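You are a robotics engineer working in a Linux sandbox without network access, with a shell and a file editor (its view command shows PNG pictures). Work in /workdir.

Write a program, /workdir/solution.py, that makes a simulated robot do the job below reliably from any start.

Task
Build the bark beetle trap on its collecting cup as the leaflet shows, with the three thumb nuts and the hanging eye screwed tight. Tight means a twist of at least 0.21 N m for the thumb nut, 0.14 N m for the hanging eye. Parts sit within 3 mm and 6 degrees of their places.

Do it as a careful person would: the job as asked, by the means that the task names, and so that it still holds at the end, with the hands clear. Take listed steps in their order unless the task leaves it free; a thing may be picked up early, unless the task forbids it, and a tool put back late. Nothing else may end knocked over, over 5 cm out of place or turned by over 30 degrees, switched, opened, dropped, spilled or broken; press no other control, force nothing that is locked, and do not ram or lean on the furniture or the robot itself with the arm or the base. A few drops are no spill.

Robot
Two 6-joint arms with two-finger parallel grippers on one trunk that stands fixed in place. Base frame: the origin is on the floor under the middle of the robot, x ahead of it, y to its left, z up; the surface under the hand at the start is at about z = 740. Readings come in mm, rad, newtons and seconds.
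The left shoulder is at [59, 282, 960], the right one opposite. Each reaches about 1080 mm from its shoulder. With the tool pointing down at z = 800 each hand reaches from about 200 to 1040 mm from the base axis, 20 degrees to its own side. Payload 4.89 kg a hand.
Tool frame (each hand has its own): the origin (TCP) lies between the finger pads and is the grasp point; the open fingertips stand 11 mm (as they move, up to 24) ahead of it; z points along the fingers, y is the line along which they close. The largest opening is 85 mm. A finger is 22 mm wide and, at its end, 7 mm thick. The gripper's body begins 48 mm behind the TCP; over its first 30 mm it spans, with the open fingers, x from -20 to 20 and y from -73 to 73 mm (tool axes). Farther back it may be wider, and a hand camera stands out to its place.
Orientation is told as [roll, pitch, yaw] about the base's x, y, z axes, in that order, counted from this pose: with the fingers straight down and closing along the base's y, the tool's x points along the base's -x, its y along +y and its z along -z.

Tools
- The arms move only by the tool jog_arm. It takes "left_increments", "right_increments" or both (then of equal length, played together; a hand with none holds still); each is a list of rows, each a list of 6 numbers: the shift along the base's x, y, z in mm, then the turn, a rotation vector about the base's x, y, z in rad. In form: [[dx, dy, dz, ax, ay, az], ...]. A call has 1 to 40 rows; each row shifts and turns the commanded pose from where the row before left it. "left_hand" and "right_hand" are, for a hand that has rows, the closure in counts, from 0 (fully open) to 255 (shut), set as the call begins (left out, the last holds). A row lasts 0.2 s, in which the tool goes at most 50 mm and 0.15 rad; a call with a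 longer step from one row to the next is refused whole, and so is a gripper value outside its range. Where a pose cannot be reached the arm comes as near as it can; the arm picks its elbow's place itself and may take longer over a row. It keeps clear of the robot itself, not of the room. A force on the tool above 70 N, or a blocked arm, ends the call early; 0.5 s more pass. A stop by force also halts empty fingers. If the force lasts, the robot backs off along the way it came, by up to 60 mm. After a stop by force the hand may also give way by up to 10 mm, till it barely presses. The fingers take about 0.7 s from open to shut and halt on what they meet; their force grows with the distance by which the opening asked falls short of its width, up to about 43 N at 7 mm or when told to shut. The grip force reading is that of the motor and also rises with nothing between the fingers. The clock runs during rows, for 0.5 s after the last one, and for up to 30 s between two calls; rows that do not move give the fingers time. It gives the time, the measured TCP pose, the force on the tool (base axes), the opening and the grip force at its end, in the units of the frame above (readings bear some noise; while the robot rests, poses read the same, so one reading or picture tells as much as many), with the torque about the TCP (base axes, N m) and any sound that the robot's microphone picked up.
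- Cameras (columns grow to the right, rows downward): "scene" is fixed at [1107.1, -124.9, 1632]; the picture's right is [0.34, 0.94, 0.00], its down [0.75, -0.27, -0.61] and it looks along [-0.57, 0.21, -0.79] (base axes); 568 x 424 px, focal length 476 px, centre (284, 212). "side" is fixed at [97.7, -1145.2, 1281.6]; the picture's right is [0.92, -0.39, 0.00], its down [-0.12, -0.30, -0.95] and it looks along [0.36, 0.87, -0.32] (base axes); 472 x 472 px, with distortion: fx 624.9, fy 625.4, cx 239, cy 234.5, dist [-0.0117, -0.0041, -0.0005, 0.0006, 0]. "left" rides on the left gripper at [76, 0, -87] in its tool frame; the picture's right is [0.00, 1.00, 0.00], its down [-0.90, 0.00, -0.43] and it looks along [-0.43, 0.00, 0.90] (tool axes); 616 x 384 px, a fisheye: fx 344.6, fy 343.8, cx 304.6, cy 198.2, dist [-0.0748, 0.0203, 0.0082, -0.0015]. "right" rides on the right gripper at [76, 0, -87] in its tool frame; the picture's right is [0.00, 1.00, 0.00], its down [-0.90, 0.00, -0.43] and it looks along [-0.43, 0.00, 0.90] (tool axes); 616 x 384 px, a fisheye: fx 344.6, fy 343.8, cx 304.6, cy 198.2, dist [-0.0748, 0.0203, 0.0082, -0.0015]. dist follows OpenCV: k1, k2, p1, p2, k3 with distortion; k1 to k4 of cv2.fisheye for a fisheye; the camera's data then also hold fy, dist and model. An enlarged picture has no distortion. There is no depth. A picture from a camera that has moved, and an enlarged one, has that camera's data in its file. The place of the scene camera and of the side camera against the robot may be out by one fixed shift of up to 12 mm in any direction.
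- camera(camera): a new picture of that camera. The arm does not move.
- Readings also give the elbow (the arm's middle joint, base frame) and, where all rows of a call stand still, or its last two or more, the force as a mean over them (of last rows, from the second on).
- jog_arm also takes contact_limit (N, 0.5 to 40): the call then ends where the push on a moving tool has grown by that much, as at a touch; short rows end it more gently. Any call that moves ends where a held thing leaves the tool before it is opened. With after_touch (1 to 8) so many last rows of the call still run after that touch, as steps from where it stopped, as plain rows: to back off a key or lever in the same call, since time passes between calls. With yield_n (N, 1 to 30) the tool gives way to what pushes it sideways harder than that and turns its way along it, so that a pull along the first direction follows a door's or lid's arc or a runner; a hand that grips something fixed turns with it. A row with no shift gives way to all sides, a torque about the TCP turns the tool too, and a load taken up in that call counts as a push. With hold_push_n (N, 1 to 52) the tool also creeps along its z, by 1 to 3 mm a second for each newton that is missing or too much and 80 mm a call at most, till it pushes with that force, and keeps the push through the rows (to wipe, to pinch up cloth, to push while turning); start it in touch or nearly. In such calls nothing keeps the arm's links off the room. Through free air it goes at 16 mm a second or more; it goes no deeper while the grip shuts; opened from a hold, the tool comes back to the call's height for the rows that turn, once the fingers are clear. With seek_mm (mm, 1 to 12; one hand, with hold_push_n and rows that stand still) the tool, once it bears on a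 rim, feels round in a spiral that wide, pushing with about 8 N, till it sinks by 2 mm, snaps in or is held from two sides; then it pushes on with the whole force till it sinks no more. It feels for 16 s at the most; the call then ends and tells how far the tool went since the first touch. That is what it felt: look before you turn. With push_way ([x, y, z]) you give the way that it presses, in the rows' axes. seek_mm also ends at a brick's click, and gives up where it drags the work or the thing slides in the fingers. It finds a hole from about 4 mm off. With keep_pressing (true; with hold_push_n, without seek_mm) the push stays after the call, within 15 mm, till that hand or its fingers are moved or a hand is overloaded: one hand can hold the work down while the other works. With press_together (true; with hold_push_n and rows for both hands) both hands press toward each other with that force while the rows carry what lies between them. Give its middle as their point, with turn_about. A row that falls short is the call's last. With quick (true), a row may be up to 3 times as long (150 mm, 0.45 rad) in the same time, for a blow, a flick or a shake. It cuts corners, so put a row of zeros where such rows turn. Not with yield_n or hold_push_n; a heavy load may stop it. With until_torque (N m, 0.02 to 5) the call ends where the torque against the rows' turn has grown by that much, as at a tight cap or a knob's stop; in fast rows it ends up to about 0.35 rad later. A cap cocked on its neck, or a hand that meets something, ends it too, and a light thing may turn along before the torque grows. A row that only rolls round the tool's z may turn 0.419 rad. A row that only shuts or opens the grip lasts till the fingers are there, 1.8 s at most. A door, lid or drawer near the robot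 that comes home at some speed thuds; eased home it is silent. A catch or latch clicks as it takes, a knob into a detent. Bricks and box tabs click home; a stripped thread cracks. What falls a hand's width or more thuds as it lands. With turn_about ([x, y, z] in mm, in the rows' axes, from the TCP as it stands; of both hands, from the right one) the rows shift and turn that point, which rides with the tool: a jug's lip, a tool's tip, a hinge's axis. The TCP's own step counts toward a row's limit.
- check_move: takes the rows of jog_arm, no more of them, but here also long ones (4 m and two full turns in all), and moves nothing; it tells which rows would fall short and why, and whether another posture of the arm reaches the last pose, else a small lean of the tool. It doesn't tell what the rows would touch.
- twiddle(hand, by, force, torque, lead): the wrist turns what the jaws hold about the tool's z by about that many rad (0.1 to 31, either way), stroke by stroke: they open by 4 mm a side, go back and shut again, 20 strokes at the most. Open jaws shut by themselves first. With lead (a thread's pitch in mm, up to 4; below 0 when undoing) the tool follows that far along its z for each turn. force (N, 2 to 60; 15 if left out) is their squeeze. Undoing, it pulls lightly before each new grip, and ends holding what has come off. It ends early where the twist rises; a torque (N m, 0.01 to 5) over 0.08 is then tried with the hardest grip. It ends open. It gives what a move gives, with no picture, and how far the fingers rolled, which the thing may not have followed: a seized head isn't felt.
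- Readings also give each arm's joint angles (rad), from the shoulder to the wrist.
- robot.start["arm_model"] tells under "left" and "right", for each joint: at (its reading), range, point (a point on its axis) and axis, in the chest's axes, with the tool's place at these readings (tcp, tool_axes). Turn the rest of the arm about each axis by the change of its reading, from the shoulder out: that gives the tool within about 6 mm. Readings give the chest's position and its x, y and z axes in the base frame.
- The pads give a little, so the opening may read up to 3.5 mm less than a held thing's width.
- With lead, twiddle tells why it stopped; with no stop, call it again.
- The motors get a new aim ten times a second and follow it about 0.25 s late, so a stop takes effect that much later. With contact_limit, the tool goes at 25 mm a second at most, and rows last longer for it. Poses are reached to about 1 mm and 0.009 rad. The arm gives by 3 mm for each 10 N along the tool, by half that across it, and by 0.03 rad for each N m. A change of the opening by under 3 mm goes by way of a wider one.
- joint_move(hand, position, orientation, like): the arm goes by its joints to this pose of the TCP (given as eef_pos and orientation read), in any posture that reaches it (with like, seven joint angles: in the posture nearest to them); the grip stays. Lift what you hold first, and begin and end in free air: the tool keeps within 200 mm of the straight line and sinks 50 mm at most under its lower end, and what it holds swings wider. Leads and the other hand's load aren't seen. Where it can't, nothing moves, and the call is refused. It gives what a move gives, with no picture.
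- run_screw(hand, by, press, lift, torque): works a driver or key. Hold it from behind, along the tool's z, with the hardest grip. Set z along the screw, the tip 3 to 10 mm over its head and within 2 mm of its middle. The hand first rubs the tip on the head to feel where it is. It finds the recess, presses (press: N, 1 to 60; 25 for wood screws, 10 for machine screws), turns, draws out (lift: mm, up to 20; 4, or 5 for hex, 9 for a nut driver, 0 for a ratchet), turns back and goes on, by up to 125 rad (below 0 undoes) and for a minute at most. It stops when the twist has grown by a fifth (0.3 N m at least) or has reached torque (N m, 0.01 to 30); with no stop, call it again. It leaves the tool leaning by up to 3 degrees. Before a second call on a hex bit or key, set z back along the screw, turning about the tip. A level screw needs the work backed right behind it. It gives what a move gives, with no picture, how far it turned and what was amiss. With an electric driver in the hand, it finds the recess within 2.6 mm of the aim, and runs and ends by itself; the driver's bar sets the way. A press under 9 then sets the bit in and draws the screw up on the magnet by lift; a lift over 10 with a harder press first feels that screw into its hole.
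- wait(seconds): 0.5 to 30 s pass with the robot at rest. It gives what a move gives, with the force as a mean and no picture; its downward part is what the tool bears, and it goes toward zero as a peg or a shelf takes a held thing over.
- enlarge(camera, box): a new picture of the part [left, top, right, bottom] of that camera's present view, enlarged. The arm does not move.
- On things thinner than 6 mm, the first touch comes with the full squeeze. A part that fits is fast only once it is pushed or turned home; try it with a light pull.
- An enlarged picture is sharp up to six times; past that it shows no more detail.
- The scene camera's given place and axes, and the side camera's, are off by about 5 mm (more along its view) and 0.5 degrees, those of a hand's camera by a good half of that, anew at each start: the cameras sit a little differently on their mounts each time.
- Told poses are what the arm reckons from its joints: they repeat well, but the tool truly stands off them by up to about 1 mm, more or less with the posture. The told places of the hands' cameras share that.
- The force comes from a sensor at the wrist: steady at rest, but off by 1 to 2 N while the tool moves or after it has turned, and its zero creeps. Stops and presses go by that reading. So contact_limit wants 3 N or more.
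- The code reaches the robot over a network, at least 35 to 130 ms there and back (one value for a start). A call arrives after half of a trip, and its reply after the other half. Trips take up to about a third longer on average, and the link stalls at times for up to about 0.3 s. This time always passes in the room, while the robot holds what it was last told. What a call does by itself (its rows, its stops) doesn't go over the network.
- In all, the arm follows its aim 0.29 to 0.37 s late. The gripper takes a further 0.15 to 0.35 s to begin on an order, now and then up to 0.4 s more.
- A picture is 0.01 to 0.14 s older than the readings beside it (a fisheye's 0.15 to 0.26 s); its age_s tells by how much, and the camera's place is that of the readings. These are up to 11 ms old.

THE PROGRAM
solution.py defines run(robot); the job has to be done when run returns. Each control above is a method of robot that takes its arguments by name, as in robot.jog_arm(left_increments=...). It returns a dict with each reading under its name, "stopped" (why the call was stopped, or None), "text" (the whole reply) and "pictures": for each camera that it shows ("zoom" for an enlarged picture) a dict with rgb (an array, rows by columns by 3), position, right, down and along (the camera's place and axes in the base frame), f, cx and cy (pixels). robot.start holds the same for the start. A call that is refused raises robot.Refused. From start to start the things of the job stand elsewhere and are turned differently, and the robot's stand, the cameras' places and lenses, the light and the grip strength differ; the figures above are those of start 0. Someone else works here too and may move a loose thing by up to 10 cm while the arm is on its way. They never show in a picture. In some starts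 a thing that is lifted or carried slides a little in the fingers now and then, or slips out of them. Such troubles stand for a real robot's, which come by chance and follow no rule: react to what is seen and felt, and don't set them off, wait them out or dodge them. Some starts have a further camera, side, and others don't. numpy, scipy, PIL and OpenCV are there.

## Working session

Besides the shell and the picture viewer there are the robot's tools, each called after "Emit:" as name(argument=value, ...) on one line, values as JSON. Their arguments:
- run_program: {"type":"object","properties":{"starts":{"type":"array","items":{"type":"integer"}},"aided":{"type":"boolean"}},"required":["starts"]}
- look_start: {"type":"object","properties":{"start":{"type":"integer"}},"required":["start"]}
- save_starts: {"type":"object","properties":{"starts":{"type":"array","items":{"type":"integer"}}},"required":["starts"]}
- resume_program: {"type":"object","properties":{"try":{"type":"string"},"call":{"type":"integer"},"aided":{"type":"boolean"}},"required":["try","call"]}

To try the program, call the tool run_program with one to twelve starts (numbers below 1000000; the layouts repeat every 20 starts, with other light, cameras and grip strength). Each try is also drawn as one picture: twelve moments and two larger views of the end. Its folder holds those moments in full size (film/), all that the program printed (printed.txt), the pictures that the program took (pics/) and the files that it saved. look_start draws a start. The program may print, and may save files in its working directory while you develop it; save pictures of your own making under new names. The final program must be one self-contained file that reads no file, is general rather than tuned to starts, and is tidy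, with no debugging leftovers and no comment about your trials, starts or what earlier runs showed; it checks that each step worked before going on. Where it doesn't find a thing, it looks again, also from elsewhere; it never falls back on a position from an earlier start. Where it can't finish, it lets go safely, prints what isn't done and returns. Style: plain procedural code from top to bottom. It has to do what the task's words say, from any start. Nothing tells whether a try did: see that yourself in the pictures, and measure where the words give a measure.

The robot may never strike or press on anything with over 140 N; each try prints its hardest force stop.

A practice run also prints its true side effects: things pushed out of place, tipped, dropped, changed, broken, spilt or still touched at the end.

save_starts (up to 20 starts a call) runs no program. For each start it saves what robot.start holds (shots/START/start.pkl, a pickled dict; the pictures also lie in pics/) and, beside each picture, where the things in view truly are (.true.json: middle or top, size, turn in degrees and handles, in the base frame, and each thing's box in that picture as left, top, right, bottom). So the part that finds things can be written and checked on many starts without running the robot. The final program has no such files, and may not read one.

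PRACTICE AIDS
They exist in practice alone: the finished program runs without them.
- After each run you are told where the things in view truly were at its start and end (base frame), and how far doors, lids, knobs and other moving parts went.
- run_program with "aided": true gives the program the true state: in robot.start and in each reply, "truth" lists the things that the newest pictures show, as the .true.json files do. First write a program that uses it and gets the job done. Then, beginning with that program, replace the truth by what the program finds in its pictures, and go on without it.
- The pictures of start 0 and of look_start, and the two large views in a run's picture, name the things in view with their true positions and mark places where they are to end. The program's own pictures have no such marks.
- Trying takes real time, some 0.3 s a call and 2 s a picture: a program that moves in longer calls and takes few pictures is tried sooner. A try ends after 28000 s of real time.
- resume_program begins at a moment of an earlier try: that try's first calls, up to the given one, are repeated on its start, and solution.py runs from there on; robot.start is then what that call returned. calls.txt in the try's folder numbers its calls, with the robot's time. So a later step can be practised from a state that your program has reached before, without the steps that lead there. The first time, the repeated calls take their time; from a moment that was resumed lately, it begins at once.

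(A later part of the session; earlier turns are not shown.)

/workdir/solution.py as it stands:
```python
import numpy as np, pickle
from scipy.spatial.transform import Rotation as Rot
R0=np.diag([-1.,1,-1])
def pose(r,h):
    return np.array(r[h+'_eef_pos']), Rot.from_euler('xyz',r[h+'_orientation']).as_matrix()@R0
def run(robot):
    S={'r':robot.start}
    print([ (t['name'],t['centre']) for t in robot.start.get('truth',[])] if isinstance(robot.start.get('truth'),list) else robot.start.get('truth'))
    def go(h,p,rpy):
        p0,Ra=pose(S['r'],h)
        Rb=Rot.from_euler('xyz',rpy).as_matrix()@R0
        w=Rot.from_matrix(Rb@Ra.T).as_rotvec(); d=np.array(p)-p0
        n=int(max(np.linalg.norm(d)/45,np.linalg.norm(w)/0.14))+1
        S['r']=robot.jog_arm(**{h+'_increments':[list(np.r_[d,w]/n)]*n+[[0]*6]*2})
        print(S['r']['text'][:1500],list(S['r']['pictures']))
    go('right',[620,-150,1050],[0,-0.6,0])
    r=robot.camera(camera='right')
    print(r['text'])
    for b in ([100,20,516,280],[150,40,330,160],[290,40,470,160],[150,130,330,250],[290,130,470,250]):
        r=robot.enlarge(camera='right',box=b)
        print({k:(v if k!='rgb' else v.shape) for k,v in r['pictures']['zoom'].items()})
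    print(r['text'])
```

Emit:
run_program(starts=[0], aided=true)

```text
start 0: the program ran to its end; ended at 3 s after 7 calls; force stops 0; side effects: none; picture: runs/002_start0/film.png
truly, at the start (base frame, mm): collecting cup middle [593.0, 102.0, 868.0], turned -85.0 degrees; trap funnel middle [469.0, 496.0, 772.0], turned -59.0 degrees; trap funnel middle [434.0, 286.0, 772.0], turned -1.0 degrees; trap funnel middle [642.0, 316.0, 772.0], turned -59.0 degrees; short spacer middle [373.0, -271.0, 760.0], turned -12.0 degrees; short spacer middle [533.0, -344.0, 760.0], turned -145.0 degrees; short spacer middle [700.0, -222.0, 760.0], turned 40.0 degrees; short spacer middle [718.0, 90.0, 760.0], turned -171.0 degrees; short spacer middle [385.0, -212.0, 760.0], turned -143.0 degrees; short spacer middle [697.0, -42.0, 760.0], turned 12.0 degrees; long spacer middle [650.0, -125.0, 769.0], turned 139.0 degrees; long spacer middle [471.0, 138.0, 765.0], turned -16.0 degrees; long spacer middle [651.0, -43.0, 769.0], turned 111.0 degrees; drain sieve middle [457.0, -243.0, 756.0], turned -90.0 degrees; lure holder middle [480.0, -93.0, 755.0], turned -90.0 degrees; lure vial middle [442.0, -347.0, 760.0], turned -11.0 degrees
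truly, at the end (base frame, mm): collecting cup middle [593.0, 102.0, 868.0], turned -85.0 degrees; trap funnel middle [469.0, 496.0, 772.0], turned -59.0 degrees; trap funnel middle [434.0, 286.0, 772.0], turned -1.0 degrees; trap funnel middle [642.0, 316.0, 772.0], turned -59.0 degrees; short spacer middle [373.0, -271.0, 760.0], turned -12.0 degrees; short spacer middle [533.0, -344.0, 760.0], turned -145.0 degrees; short spacer middle [700.0, -222.0, 760.0], turned 40.0 degrees; short spacer middle [718.0, 90.0, 760.0], turned -171.0 degrees; short spacer middle [385.0, -212.0, 760.0], turned -143.0 degrees; short spacer middle [697.0, -42.0, 760.0], turned 12.0 degrees; long spacer middle [650.0, -125.0, 769.0], turned 139.0 degrees; long spacer middle [471.0, 138.0, 765.0], turned -16.0 degrees; long spacer middle [651.0, -43.0, 769.0], turned 111.0 degrees; drain sieve middle [457.0, -243.0, 756.0], turned -90.0 degrees; lure holder middle [480.0, -93.0, 755.0], turned -90.0 degrees; lure vial middle [442.0, -347.0, 760.0], turned -11.0 degrees
[385.0, -212.0, 760.0]), ('short spacer', [697.0, -42.0, 760.0]), ('long spacer', [650.0, -125.0, 769.0]), ('long spacer', [471.0, 138.0, 765.0]), ('long spacer', [651.0, -43.0, 769.0]), ('drain sieve', [457.0, -243.0, 756.0]), ('lure holder', [480.0, -93.0, 755.0]), ('lure vial', [442.0, -347.0, 760.0])]
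time: 2.2
left_eef_pos: [636.4, 283.6, 1055.7]
left_orientation: [0.001, 0.002, -0.002]
left_ft_force: [0.5, -0.2, 0.2]
left_mean force: [0.3, -0.19, 0.19]
left_moment: [0.04, 0.07, 0.0]
left_opening: 85.2
left_grasp_force: 0.0
left_joint angles: [0.005, 0.222, 0.0, 1.546, 1.766, 1.573, 0.002]
left_elbow: [153.0, 413.0, 1374.9]
right_eef_pos: [619.4, -150.2, 1050.0]
right_orientation: [0.005, -0.597, -0.005]
right_ft_force: [1.8, -0.2, 0.1]
right_mean force: [2.19, 0.32, 0.58]
right_moment: [0.04, 0.21, 0.02]
right_opening: 85.2
right_grasp_force: 0.1
right_joint angles: [0.297, 0.129, 0.0, 1.936, 2.642, 1.735, 0.253]
right_elbow: [109.9, -397.1, 1381.0]
right joints allow a turn about the tool's z of: [2.793, -3.316]
chest position: [-0.0, -0.0, 960.0]
chest axes: [[1.0, 0.0, 0.0], [0.0, 1.0, 0.0], [0.0, 0.0, 1.0]] []
taken
{'position': array([ 507.3, -149.3, 1078.9]), 'right': array([0.0025, 1.    , 0.004 ]), 'down': array([ 0.5038, -0.0048,  0.8638]), 'along': array([ 8.638e-01, -2.000e-04, -5.038e-01]), 'f': 372.6, 'cx': 300.6, 'cy': 386.7, 'age_s': 0.222, 'rgb': (616, 616, 3)}
{'position': array([ 507.3, -149.3, 1079. ]), 'right': array([0.0025, 1.    , 0.0041]), 'down': array([ 0.5038, -0.0048,  0.8638]), 'along': array([ 8.638e-01, -1.000e-04, -5.038e-01]), 'f': 986.9, 'cx': 536.0, 'cy': 637.9, 'age_s': 0.232, 'rgb': (616, 616, 3)}
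{'position': array([ 507.3, -149.4, 1079. ]), 'right': array([0.0025, 1.    , 0.0041]), 'down': array([ 0.5038, -0.0048,  0.8638]), 'along': array([ 8.639e-01, -1.000e-04, -5.038e-01]), 'f': 967.6, 'cx': 44.8, 'cy': 635.5, 'age_s': 0.232, 'rgb': (616, 616, 3)}
{'position': array([ 507.3, -149.4, 1079. ]), 'right': array([0.0025, 1.    , 0.0041]), 'down': array([ 0.5038, -0.0048,  0.8638]), 'along': array([ 8.638e-01, -1.000e-04, -5.038e-01]), 'f': 1073.8, 'cx': 535.2, 'cy': 336.8, 'age_s': 0.232, 'rgb': (616, 616, 3)}
{'position': array([ 507.3, -149.4, 1079. ]), 'right': array([0.0025, 1.    , 0.0041]), 'down': array([ 0.5038, -0.0048,  0.8638]), 'along': array([ 8.638e-01, -1.000e-04, -5.038e-01]), 'f': 1054.9, 'cx': 45.1, 'cy': 336.8, 'age_s': 0.242, 'rgb': (616, 616, 3)}
3.06 times; it has an f, cx and cy of its own
```

```bash
cd /workdir && ls -R runs | head -60; cat runs/002_start0/calls.txt; pip list 2>/dev/null; python3 -m pip list 2>/dev/null; python3 -c "help('modules')" 2>/dev/null | tr -s ' \n' ' ' | head -c 4000; which gcc g++
```

```text
runs:
002_start0

runs/002_start0:
calls.txt
film
film.png
pics
printed.txt
solution.py

runs/002_start0/film:
00_0s.png
01_0s.png
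02_0s.png
03_0s.png
04_0s.png
05_0s.png
06_3s.png
07_3s.png
08_3s.png
09_3s.png
10_3s.png
11_3s.png

runs/002_start0/pics:
000_left.json
000_left.png
000_right.json
000_right.png
000_scene.json
000_scene.png
000_side.json
000_side.png
002_right.json
002_right.png
003_zoom.json
003_zoom.png
004_zoom.json
004_zoom.png
005_zoom.json
005_zoom.png
006_zoom.json
006_zoom.png
007_zoom.json
007_zoom.png
1 2.2 s jog_arm
2 2.3 s camera
3 2.4 s enlarge
4 2.5 s enlarge
5 2.6 s enlarge
6 2.7 s enlarge
7 2.8 s enlarge
 Please wait a moment while I gather a list of all available modules... OpenGL _statistics fileinput rlcompleter PIL _string fnmatch robot_link __future__ _strptime fractions runpy __hello__ _struct fsspec sched __phello__ _suggestions ftplib scipy _abc _symtable functools secrets _aix_support _sysconfig gc select _android_support _sysconfigdata__linux_x86_64-linux-gnu genericpath selectors _apple_support _testbuffer getopt shelve _ast _testcapi getpass shlex _asyncio _testclinic gettext shutil _bisect _testclinic_limited glfw signal _blake2 _testexternalinspection glob site _bz2 _testimportmultiple graphlib smtplib _codecs _testinternalcapi grp socket _codecs_cn _testlimitedcapi gzip socketserver _codecs_hk _testmultiphase hashlib solution _codecs_iso2022 _testsinglephase heapq sqlite3 _codecs_jp _thread hmac sre_compile _codecs_kr _threading_local html sre_constants _codecs_tw _tokenize http sre_parse _collections _tracemalloc idlelib ssl _collections_abc _typing imaplib stat _colorize _uuid importlib statistics _compat_pickle _warnings importlib_resources string _compression _weakref inspect stringprep _contextvars _weakrefset io struct _csv _xxtestfuzz ipaddress subprocess _ctypes _zoneinfo itertools symtable _ctypes_test abc json sys _curses absl keyword sysconfig _curses_panel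 antigravity linecache syslog _datetime argparse locale tabnanny _dbm array logging tarfile _decimal ast lzma tempfile _elementtree asyncio mailbox termios _functools atexit marshal test _gdbm base64 math textwrap _hashlib bdb mimetypes this _heapq binascii mmap threading _imp bisect modulefinder time _interpchannels builtins mujoco timeit _interpqueues bz2 multiprocessing tkinter _interpreters cProfile netrc token _io calendar ntpath tokenize _ios_support cmath nturl2path tomllib _json cmd numbers trace _locale code numpy traceback _lsprof codecs opcode tracemalloc _lzma codeop operator tty _markupbase collections optparse turtle _md5 colorsys os turtledemo _multibytecodec compileall pathlib types _multiprocessing concurrent pdb typing _opcode configparser pickle typing_extensions _opcode_metadata contextlib pickletools unicodedata _operator contextvars pkgutil unittest _osx_support copy platform urllib _pickle copyreg plistlib uuid _posixshmem csv poplib venv _posixsubprocess ctypes posix warnings _py_abc curses posixpath wave _pydatetime cv2 pprint weakref _pydecimal dataclasses profile webbrowser _pyio datetime pstats wsgiref _pylong dbm pty xml _pyrepl decimal pwd xmlrpc _queue difflib py_compile xxlimited _random dis pyclbr xxlimited_35 _sha1 doctest pydoc xxsubtype _sha2 email pydoc_data zipapp _sha3 encodings pyexpat zipfile _signal ensurepip queue zipimport _sitebuiltins enum quopri zipp _socket errno random zlib _sqlite3 etils re zoneinfo _sre faulthandler readline _ssl fcntl reprlib _stat filecmp resource Enter any module name to get more help. Or, type "modules spam" to search for modules whose name or summary contain the string "spam". which: no gcc in (/usr/local/sbin:/usr/local/bin:/usr/sbin:/usr/bin:/sbin:/bin)
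which: no g++ in (/usr/local/sbin:/usr/local/bin:/usr/sbin:/usr/bin:/sbin:/bin)
```

View /workdir/runs/002_start0/film.png

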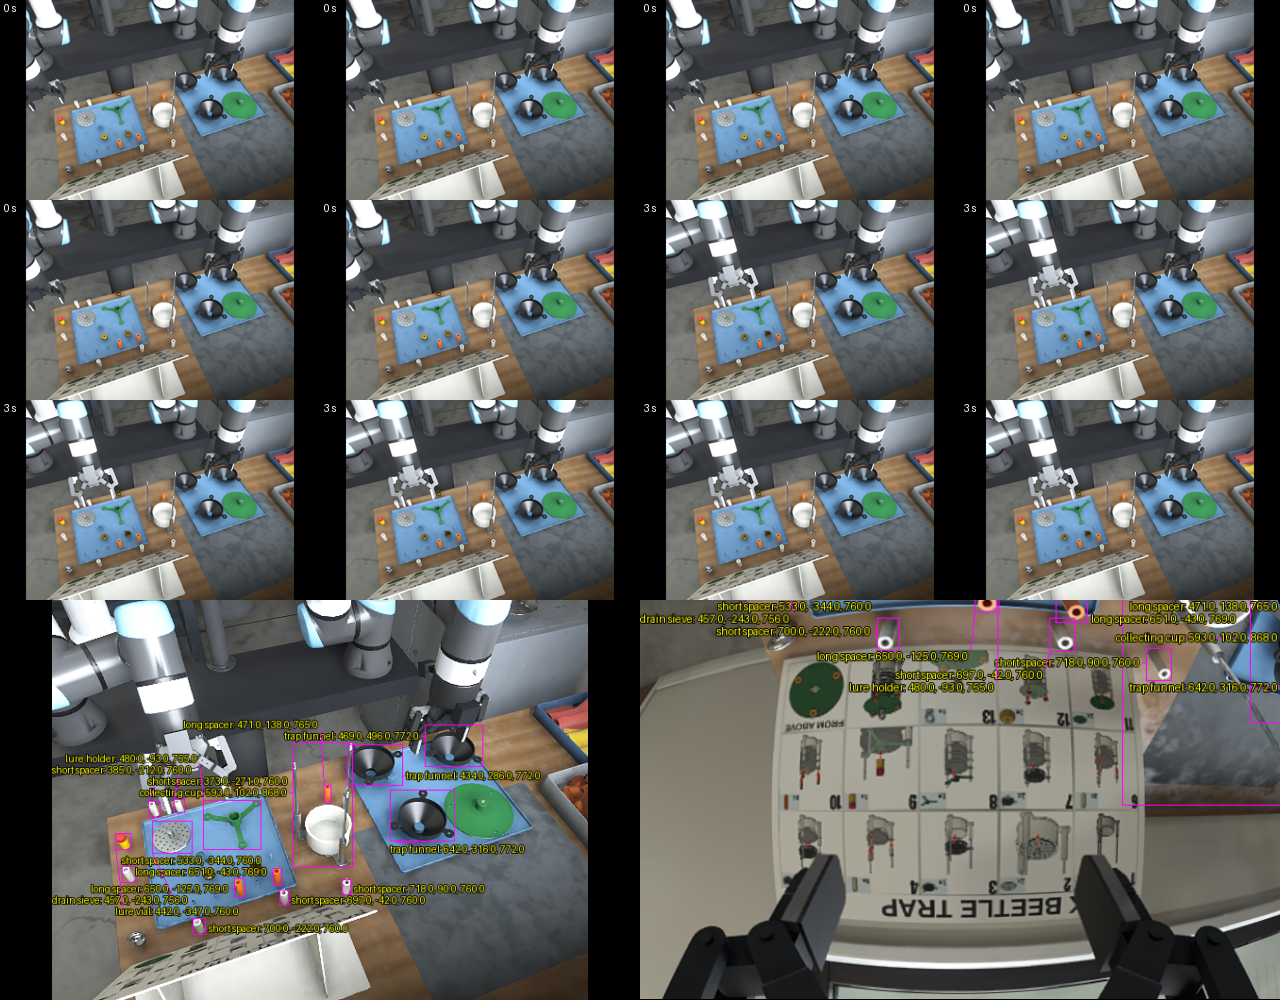

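```bash
cd /workdir && cat > w/head.py <<'E'
import numpy as np, pickle, cv2
from scipy.spatial.transform import Rotation as Rot
R0=np.diag([-1.,1,-1])
S={}
def pose(r,h):
    return np.array(r[h+'_eef_pos']), Rot.from_euler('xyz',r[h+'_orientation']).as_matrix()@R0
def go(h,p,rpy,**kw):
    p0,Ra=pose(S['r'],h)
    Rb=Rot.from_euler('xyz',rpy).as_matrix()@R0
    w=Rot.from_matrix(Rb@Ra.T).as_rotvec(); d=np.array(p)-p0
    n=int(max(np.linalg.norm(d)/45,np.linalg.norm(w)/0.14))+1
    S['r']=S['robot'].jog_arm(**{h+'_increments':[list(np.r_[d,w]/n)]*n+[[0]*6]*2},**kw)
    r=S['r']
    print(h,p,rpy,'->',r[h+'_eef_pos'],r[h+'_orientation'],r[h+'_ft_force'],r[h+'_opening'],r['stopped'])
    return r
E
cp w/head.py solution.py; cat >> solution.py <<'E'
def run(robot):
    S.update(r=robot.start,robot=robot)
    go('right',[640,-130,1080],[0,-0.7,0])
    r=robot.camera(camera='right')
    for y in (10,95,180):
        for x in (95,180,265,350,):
            r=robot.enlarge(camera='right',box=[x,y,x+115,y+115])
E
```

```text
(no output)
```

Emit:
run_program(starts=[0], aided=true)

```text
start 0: the program ran to its end; ended at 4 s after 14 calls; force stops 0; side effects: none; picture: runs/003_start0/film.png
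truly, at the start (base frame, mm): collecting cup middle [593.0, 102.0, 868.0], turned -85.0 degrees; trap funnel middle [469.0, 496.0, 772.0], turned -59.0 degrees; trap funnel middle [434.0, 286.0, 772.0], turned -1.0 degrees; trap funnel middle [642.0, 316.0, 772.0], turned -59.0 degrees; short spacer middle [373.0, -271.0, 760.0], turned -12.0 degrees; short spacer middle [533.0, -344.0, 760.0], turned -145.0 degrees; short spacer middle [700.0, -222.0, 760.0], turned 40.0 degrees; short spacer middle [718.0, 90.0, 760.0], turned -171.0 degrees; short spacer middle [385.0, -212.0, 760.0], turned -143.0 degrees; short spacer middle [697.0, -42.0, 760.0], turned 12.0 degrees; long spacer middle [650.0, -125.0, 769.0], turned 139.0 degrees; long spacer middle [471.0, 138.0, 765.0], turned -16.0 degrees; long spacer middle [651.0, -43.0, 769.0], turned 111.0 degrees; drain sieve middle [457.0, -243.0, 756.0], turned -90.0 degrees; lure holder middle [480.0, -93.0, 755.0], turned -90.0 degrees; lure vial middle [442.0, -347.0, 760.0], turned -11.0 degrees
truly, at the end (base frame, mm): collecting cup middle [593.0, 102.0, 868.0], turned -85.0 degrees; trap funnel middle [469.0, 496.0, 772.0], turned -59.0 degrees; trap funnel middle [434.0, 286.0, 772.0], turned -1.0 degrees; trap funnel middle [642.0, 316.0, 772.0], turned -59.0 degrees; short spacer middle [373.0, -271.0, 760.0], turned -12.0 degrees; short spacer middle [533.0, -344.0, 760.0], turned -145.0 degrees; short spacer middle [700.0, -222.0, 760.0], turned 40.0 degrees; short spacer middle [718.0, 90.0, 760.0], turned -171.0 degrees; short spacer middle [385.0, -212.0, 760.0], turned -143.0 degrees; short spacer middle [697.0, -42.0, 760.0], turned 12.0 degrees; long spacer middle [650.0, -125.0, 769.0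], turned 139.0 degrees; long spacer middle [471.0, 138.0, 765.0], turned -16.0 degrees; long spacer middle [651.0, -43.0, 769.0], turned 111.0 degrees; drain sieve middle [457.0, -243.0, 756.0], turned -90.0 degrees; lure holder middle [480.0, -93.0, 755.0], turned -90.0 degrees; lure vial middle [442.0, -347.0, 760.0], turned -11.0 degrees
right [640, -130, 1080] [0, -0.7, 0] -> [639.3, -130.0, 1080.3] [-0.002, -0.7, -0.002] [2.0, 0.0, 0.2] 85.2 None
```

```bash
cd /workdir && cat > w/mont.py <<'E'
import sys,cv2,numpy as np
# mont.py out cols scale rot files...
out,cols,sc,rot=sys.argv[1],int(sys.argv[2]),float(sys.argv[3]),int(sys.argv[4])
ims=[]
for f in sys.argv[5:]:
    im=cv2.imread(f)
    if rot: im=im[::-1,::-1].copy()
    im=cv2.resize(im,None,fx=sc,fy=sc,interpolation=cv2.INTER_AREA if sc<1 else cv2.INTER_CUBIC)
    cv2.putText(im,f.split('/')[-1][:-4],(3,14),0,0.45,(0,255,255),1)
    ims.append(im)
H=max(i.shape[0] for i in ims);W=max(i.shape[1] for i in ims)
ims=[cv2.copyMakeBorder(i,0,H-i.shape[0],0,W-i.shape[1],0) for i in ims]
while len(ims)%cols: ims.append(ims[0]*0)
cv2.imwrite(out,np.vstack([np.hstack(ims[i:i+cols]) for i in range(0,len(ims),cols)]))
E
cd runs/003_start0/pics; python3 ../../../w/mont.py ../../../w/a.png 4 0.75 1 $(ls -r *zoom.png)
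```

```text
(no output)
```

View /workdir/w/a.png

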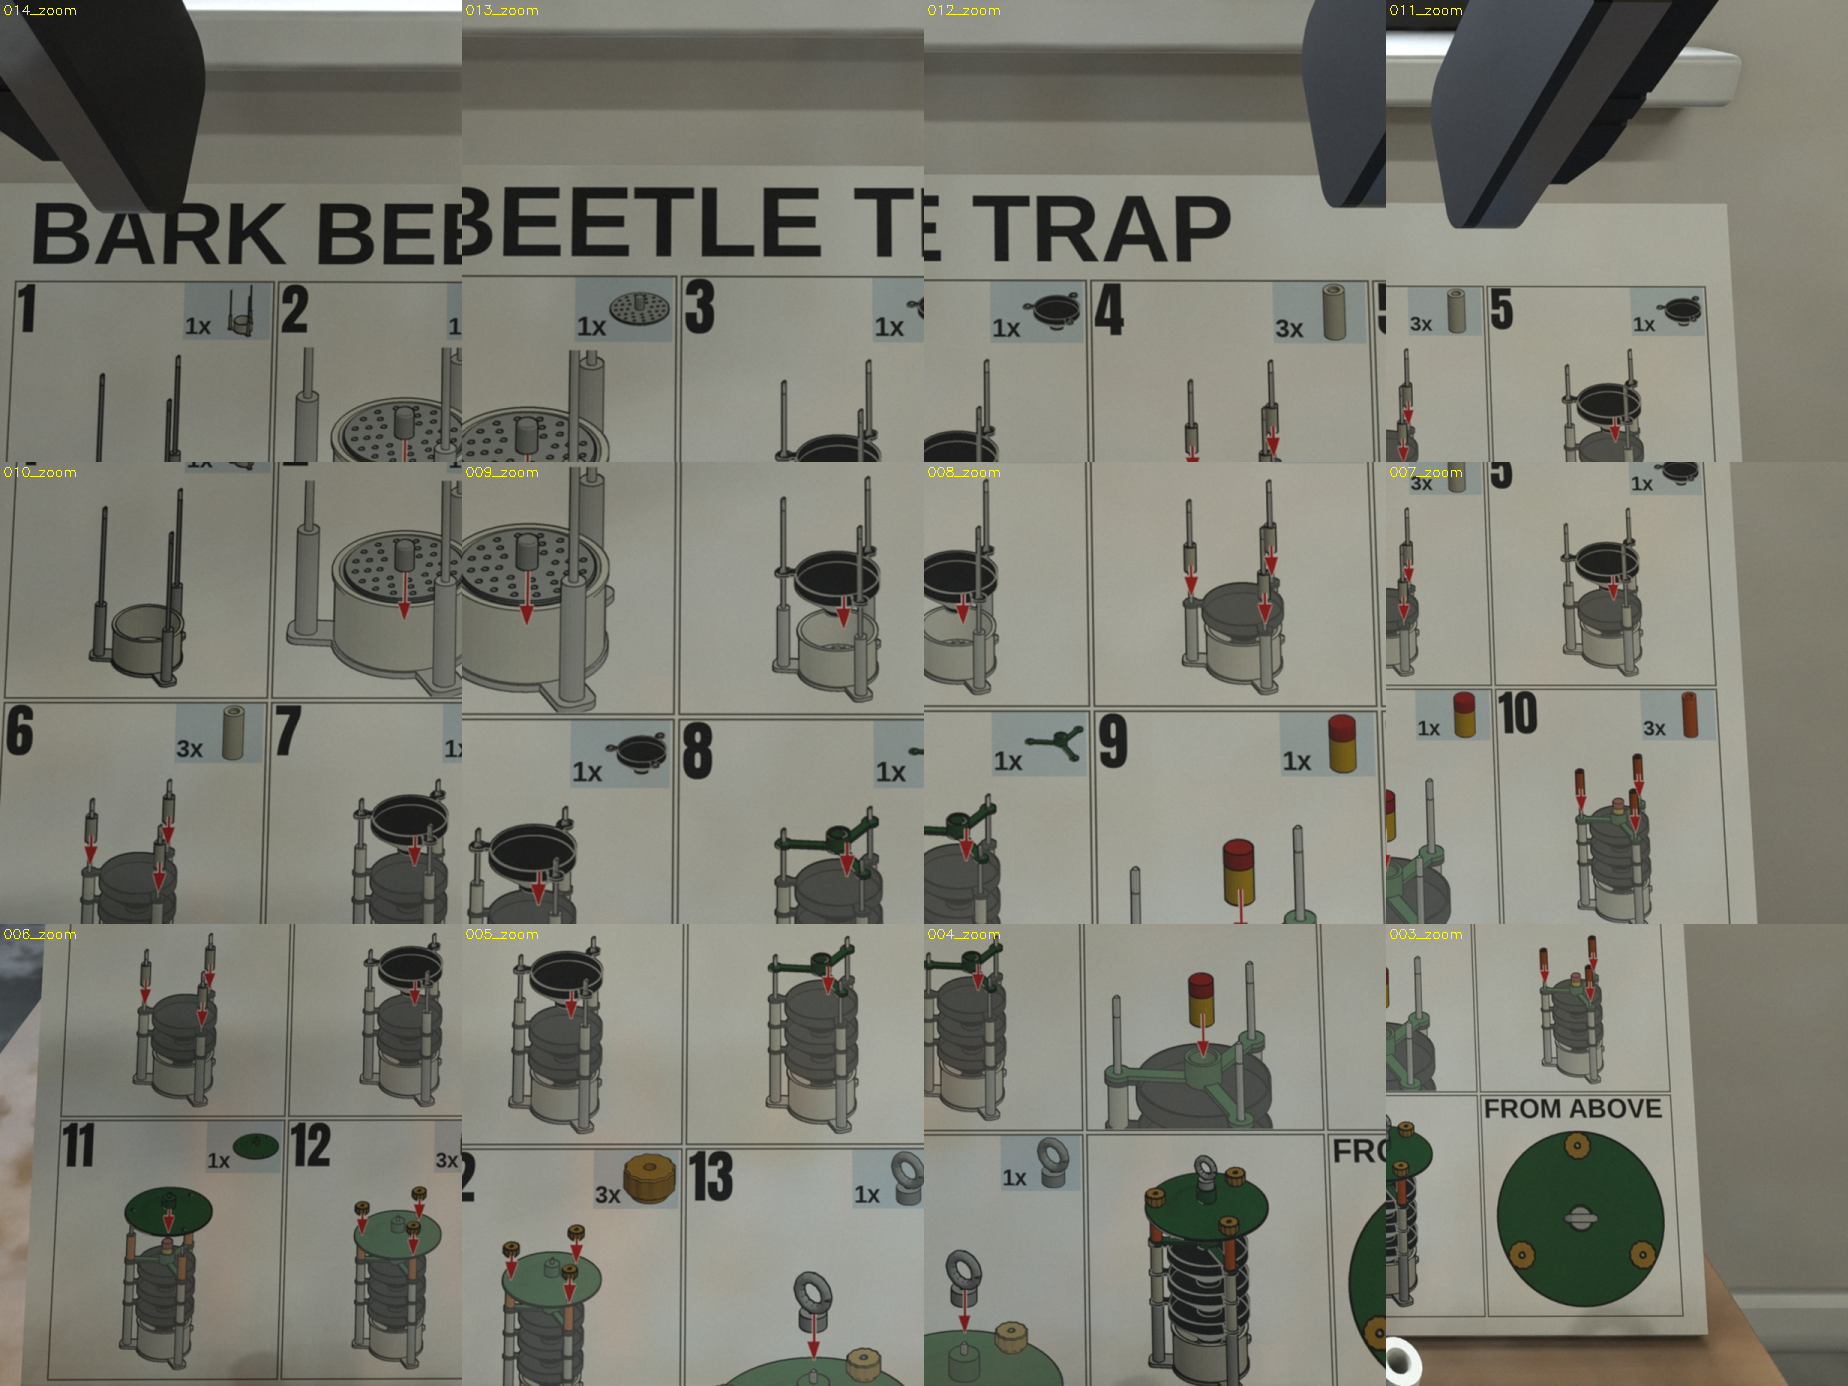

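```bash
cd /workdir && cat >> w/head.py <<'E'
def project(c,P):
    P=np.atleast_2d(np.asarray(P,float))-np.array(c['position'])
    x,y,z=P@np.array(c['right']),P@np.array(c['down']),P@np.array(c['along'])
    if c.get('model')=='fisheye':
        r=np.hypot(x,y)+1e-12; t=np.arctan2(r,z); k=c['dist']
        s=t*(1+k[0]*t**2+k[1]*t**4+k[2]*t**6+k[3]*t**8)/r
    else: s=1/z
    return np.c_[c['cx']+c['f']*x*s,c['cy']+c.get('fy',c['f'])*y*s]
def handcam(h):
    c=dict(S['robot'].start['pictures'][h])
    if h not in('left','right'): return c
    p0,Ra=pose(S['robot'].start,h); p,Rb=pose(S['r'],h); M=Rb@Ra.T
    c['position']=p+M@(c['position']-p0)
    for k in('right','down','along'): c[k]=M@c[k]
    return c
def zoom(h,P,span):
    c=handcam(h); u,v=project(c,P)[0]; s=c['f']*span/2/np.linalg.norm(np.array(P)-c['position'])
    H,W=c['rgb'].shape[:2]
    b=[int(max(0,u-s)),int(max(0,v-s)),int(min(W,u+s)),int(min(H,v+s))]
    try:
        r=S['robot'].enlarge(camera=h,box=b); print('zoom',P,b,r['text'][:60])
        return r['pictures']['zoom']
    except S['robot'].Refused as e: print('refused',b,e)
def view(h,P,dist,pitch,yaw=0):
    R=Rot.from_euler('xyz',[0,pitch,yaw]).as_matrix()@R0
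    cam=np.array(P)-dist*(R@np.array([-0.33,0,0.944]))
    return go(h,list(np.round(cam-R@np.array([76,0,-87]))),[0,pitch,yaw])
E
cp w/head.py solution.py; cat >> solution.py <<'E'
def run(robot):
    S.update(r=robot.start,robot=robot)
    for P,s in (([593,90,870],300),([593,90,790],180),([593,90,985],150),([434,286,772],160),([480,-93,755],160),([457,-243,755],100)):
        zoom('side',P,s)
    for P,s,d in (([593,-172,755],60,220),([675,-342,760],70,220),([457,-243,755],110,220),([490,-93,755],170,260),([442,-347,760],70,230),([533,-344,760],70,230),([650,-125,765],90,230)):
        view('right',P,d,0.3); zoom('right',P,s)
    robot.camera(camera='right')
    go('right',[560,-300,950],[0,0,0])
    for P,s,d in (([593,-172,755],50,280),([675,-342,760],70,260),([490,-93,755],150,300),([442,-347,760],70,260)):
        view('right',P,d,-0.7); zoom('right',P,s)
    go('right',[560,-300,1050],[0,0,0])
    for P,s,d in (([642,316,790],170,250),([645,490,760],180,270),([434,286,790],170,250)):
        view('left',P,d,0.3); zoom('left',P,s)
    for P,s,d in (([645,490,760],180,350),([434,296,772],170,280)):
        view('left',P,d,-0.7); zoom('left',P,s)
    go('left',[400,300,1080],[0,0,0])
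    view('left',[593,90,997],230,0.3); zoom('left',[593,90,997],170);zoom('left',[593,90,780],170)
    view('left',[593,90,997],260,-0.6); zoom('left',[593,90,997],170)
E
```

```text
(no output)
```

Emit:
run_program(starts=[0], aided=true)

```text
start 0: the program ran to its end; ended at 49 s after 47 calls; force stops 0; side effects: none; picture: runs/004_start0/film.png
truly, at the start (base frame, mm): collecting cup middle [593.0, 102.0, 868.0], turned -85.0 degrees; trap funnel middle [469.0, 496.0, 772.0], turned -59.0 degrees; trap funnel middle [434.0, 286.0, 772.0], turned -1.0 degrees; trap funnel middle [642.0, 316.0, 772.0], turned -59.0 degrees; short spacer middle [373.0, -271.0, 760.0], turned -12.0 degrees; short spacer middle [533.0, -344.0, 760.0], turned -145.0 degrees; short spacer middle [700.0, -222.0, 760.0], turned 40.0 degrees; short spacer middle [718.0, 90.0, 760.0], turned -171.0 degrees; short spacer middle [385.0, -212.0, 760.0], turned -143.0 degrees; short spacer middle [697.0, -42.0, 760.0], turned 12.0 degrees; long spacer middle [650.0, -125.0, 769.0], turned 139.0 degrees; long spacer middle [471.0, 138.0, 765.0], turned -16.0 degrees; long spacer middle [651.0, -43.0, 769.0], turned 111.0 degrees; drain sieve middle [457.0, -243.0, 756.0], turned -90.0 degrees; lure holder middle [480.0, -93.0, 755.0], turned -90.0 degrees; lure vial middle [442.0, -347.0, 760.0], turned -11.0 degrees
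truly, at the end (base frame, mm): collecting cup middle [593.0, 102.0, 868.0], turned -85.0 degrees; trap funnel middle [469.0, 496.0, 772.0], turned -59.0 degrees; trap funnel middle [434.0, 286.0, 772.0], turned -1.0 degrees; trap funnel middle [642.0, 316.0, 772.0], turned -59.0 degrees; short spacer middle [373.0, -271.0, 760.0], turned -12.0 degrees; short spacer middle [533.0, -344.0, 760.0], turned -145.0 degrees; short spacer middle [700.0, -222.0, 760.0], turned 40.0 degrees; short spacer middle [718.0, 90.0, 760.0], turned -171.0 degrees; short spacer middle [385.0, -212.0, 760.0], turned -143.0 degrees; short spacer middle [697.0, -42.0, 760.0], turned 12.0 degrees; long spacer middle [650.0, -125.0, 769.0], turned 139.0 degrees; long spacer middle [471.0, 138.0, 765.0], turned -16.0 degrees; long spacer middle [651.0, -43.0, 769.0], turned 111.0 degrees; drain sieve middle [457.0, -243.0, 756.0], turned -90.0 degrees; lure holder middle [480.0, -93.0, 755.0], turned -90.0 degrees; lure vial middle [442.0, -347.0, 760.0], turned -11.0 degrees
16, 350, 209] 6.42 times; it has an f, cx and cy of its own
right [np.float64(346.0), np.float64(-93.0), np.float64(890.0)] [0, -0.7, 0] -> [346.4, -93.1, 890.3] [0.002, -0.696, -0.002] [1.9, -0.4, 0.2] 85.2 None
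zoom [490, -93, 755] [218, 76, 390, 248] 3.30 times; it has an f, cx and cy of its own
right [np.float64(332.0), np.float64(-347.0), np.float64(875.0)] [0, -0.7, 0] -> [341.2, -189.4, 884.1] [0.002, -0.696, -0.002] [1.9, 0.9, 0.3] 85.2 None
zoom [442, -347, 760] [78, 112, 158, 192] 4.80 times; it has an f, cx and cy of its own
right [560, -300, 1050] [0, 0, 0] -> [559.5, -300.1, 1050.1] [0.002, -0.005, 0.005] [0.4, -0.8, -0.6] 85.2 None
left [np.float64(680.0), np.float64(316.0), np.float64(934.0)] [0, 0.3, 0] -> [679.7, 316.1, 933.8] [0.0, 0.295, -0.002] [0.5, -0.9, 1.4] 85.2 None
zoom [642, 316, 790] [187, 43, 421, 278] 2.28 times; it has an f, cx and cy of its own
left [np.float64(682.0), np.float64(490.0), np.float64(924.0)] [0, 0.3, 0] -> [682.2, 490.4, 924.9] [0.003, 0.303, -0.001] [0.8, -1.3, 0.3] 85.2 None
zoom [645, 490, 760] [189, 47, 418, 276] 2.35 times; it has an f, cx and cy of its own
left [np.float64(472.0), np.float64(286.0), np.float64(934.0)] [0, 0.3, 0] -> [472.3, 285.8, 933.1] [0.0, 0.302, 0.005] [1.0, 0.1, 0.7] 85.2 None
zoom [434, 286, 790] [187, 44, 422, 279] 2.27 times; it has an f, cx and cy of its own
left [np.float64(458.0), np.float64(490.0), np.float64(921.0)] [0, -0.7, 0] -> [457.9, 489.6, 921.7] [0.005, -0.698, -0.009] [-1.6, 1.1, -1.6] 85.2 None
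zoom [645, 490, 760] [217, 72, 393, 249] 3.21 times; it has an f, cx and cy of its own
left [np.float64(307.0), np.float64(296.0), np.float64(897.0)] [0, -0.7, 0] -> [451.4, 480.7, 920.3] [0.005, -0.698, -0.009] [-1.5, 1.7, -1.2] 85.2 None
zoom [434, 296, 772] [0, 0, 148, 151] 1.51 times; it has an f, cx and cy of its own
left [400, 300, 1080] [0, 0, 0] -> [398.8, 299.9, 1080.4] [0.0, -0.002, 0.011] [-0.4, 0.5, -0.2] 85.2 None
left [np.float64(632.0), np.float64(90.0), np.float64(1121.0)] [0, 0.3, 0] -> [632.0, 90.1, 1120.2] [-0.003, 0.3, -0.005] [0.6, -0.2, 0.9] 85.2 None
zoom [593, 90, 997] [177, 33, 432, 289] 2.04 times; it has an f, cx and cy of its own
zoom [593, 90, 780] [239, 89, 370, 220] 4.44 times; it has an f, cx and cy of its own
left [np.float64(495.0), np.float64(90.0), np.float64(1122.0)] [0, -0.6, 0] -> [495.2, 90.7, 1122.6] [0.0, -0.604, 0.001] [-1.0, 1.4, -1.6] 85.2 None
zoom [593, 90, 997] [191, 48, 416, 273] 2.40 times; it has an f, cx and cy of its own
```

```bash
cd /workdir/runs/004_start0/pics; ls *zoom.png | wc -l; python3 ../../../w/mont.py ../../../w/a.png 3 1 0 $(ls *zoom.png | head -6); python3 ../../../w/mont.py ../../../w/b.png 4 0.7 1 $(ls *zoom.png | sed -n 7,17p);  python3 ../../../w/mont.py ../../../w/c.png 4 0.8 1 $(ls *zoom.png | sed -n 18,25p)
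```

```text
25
```

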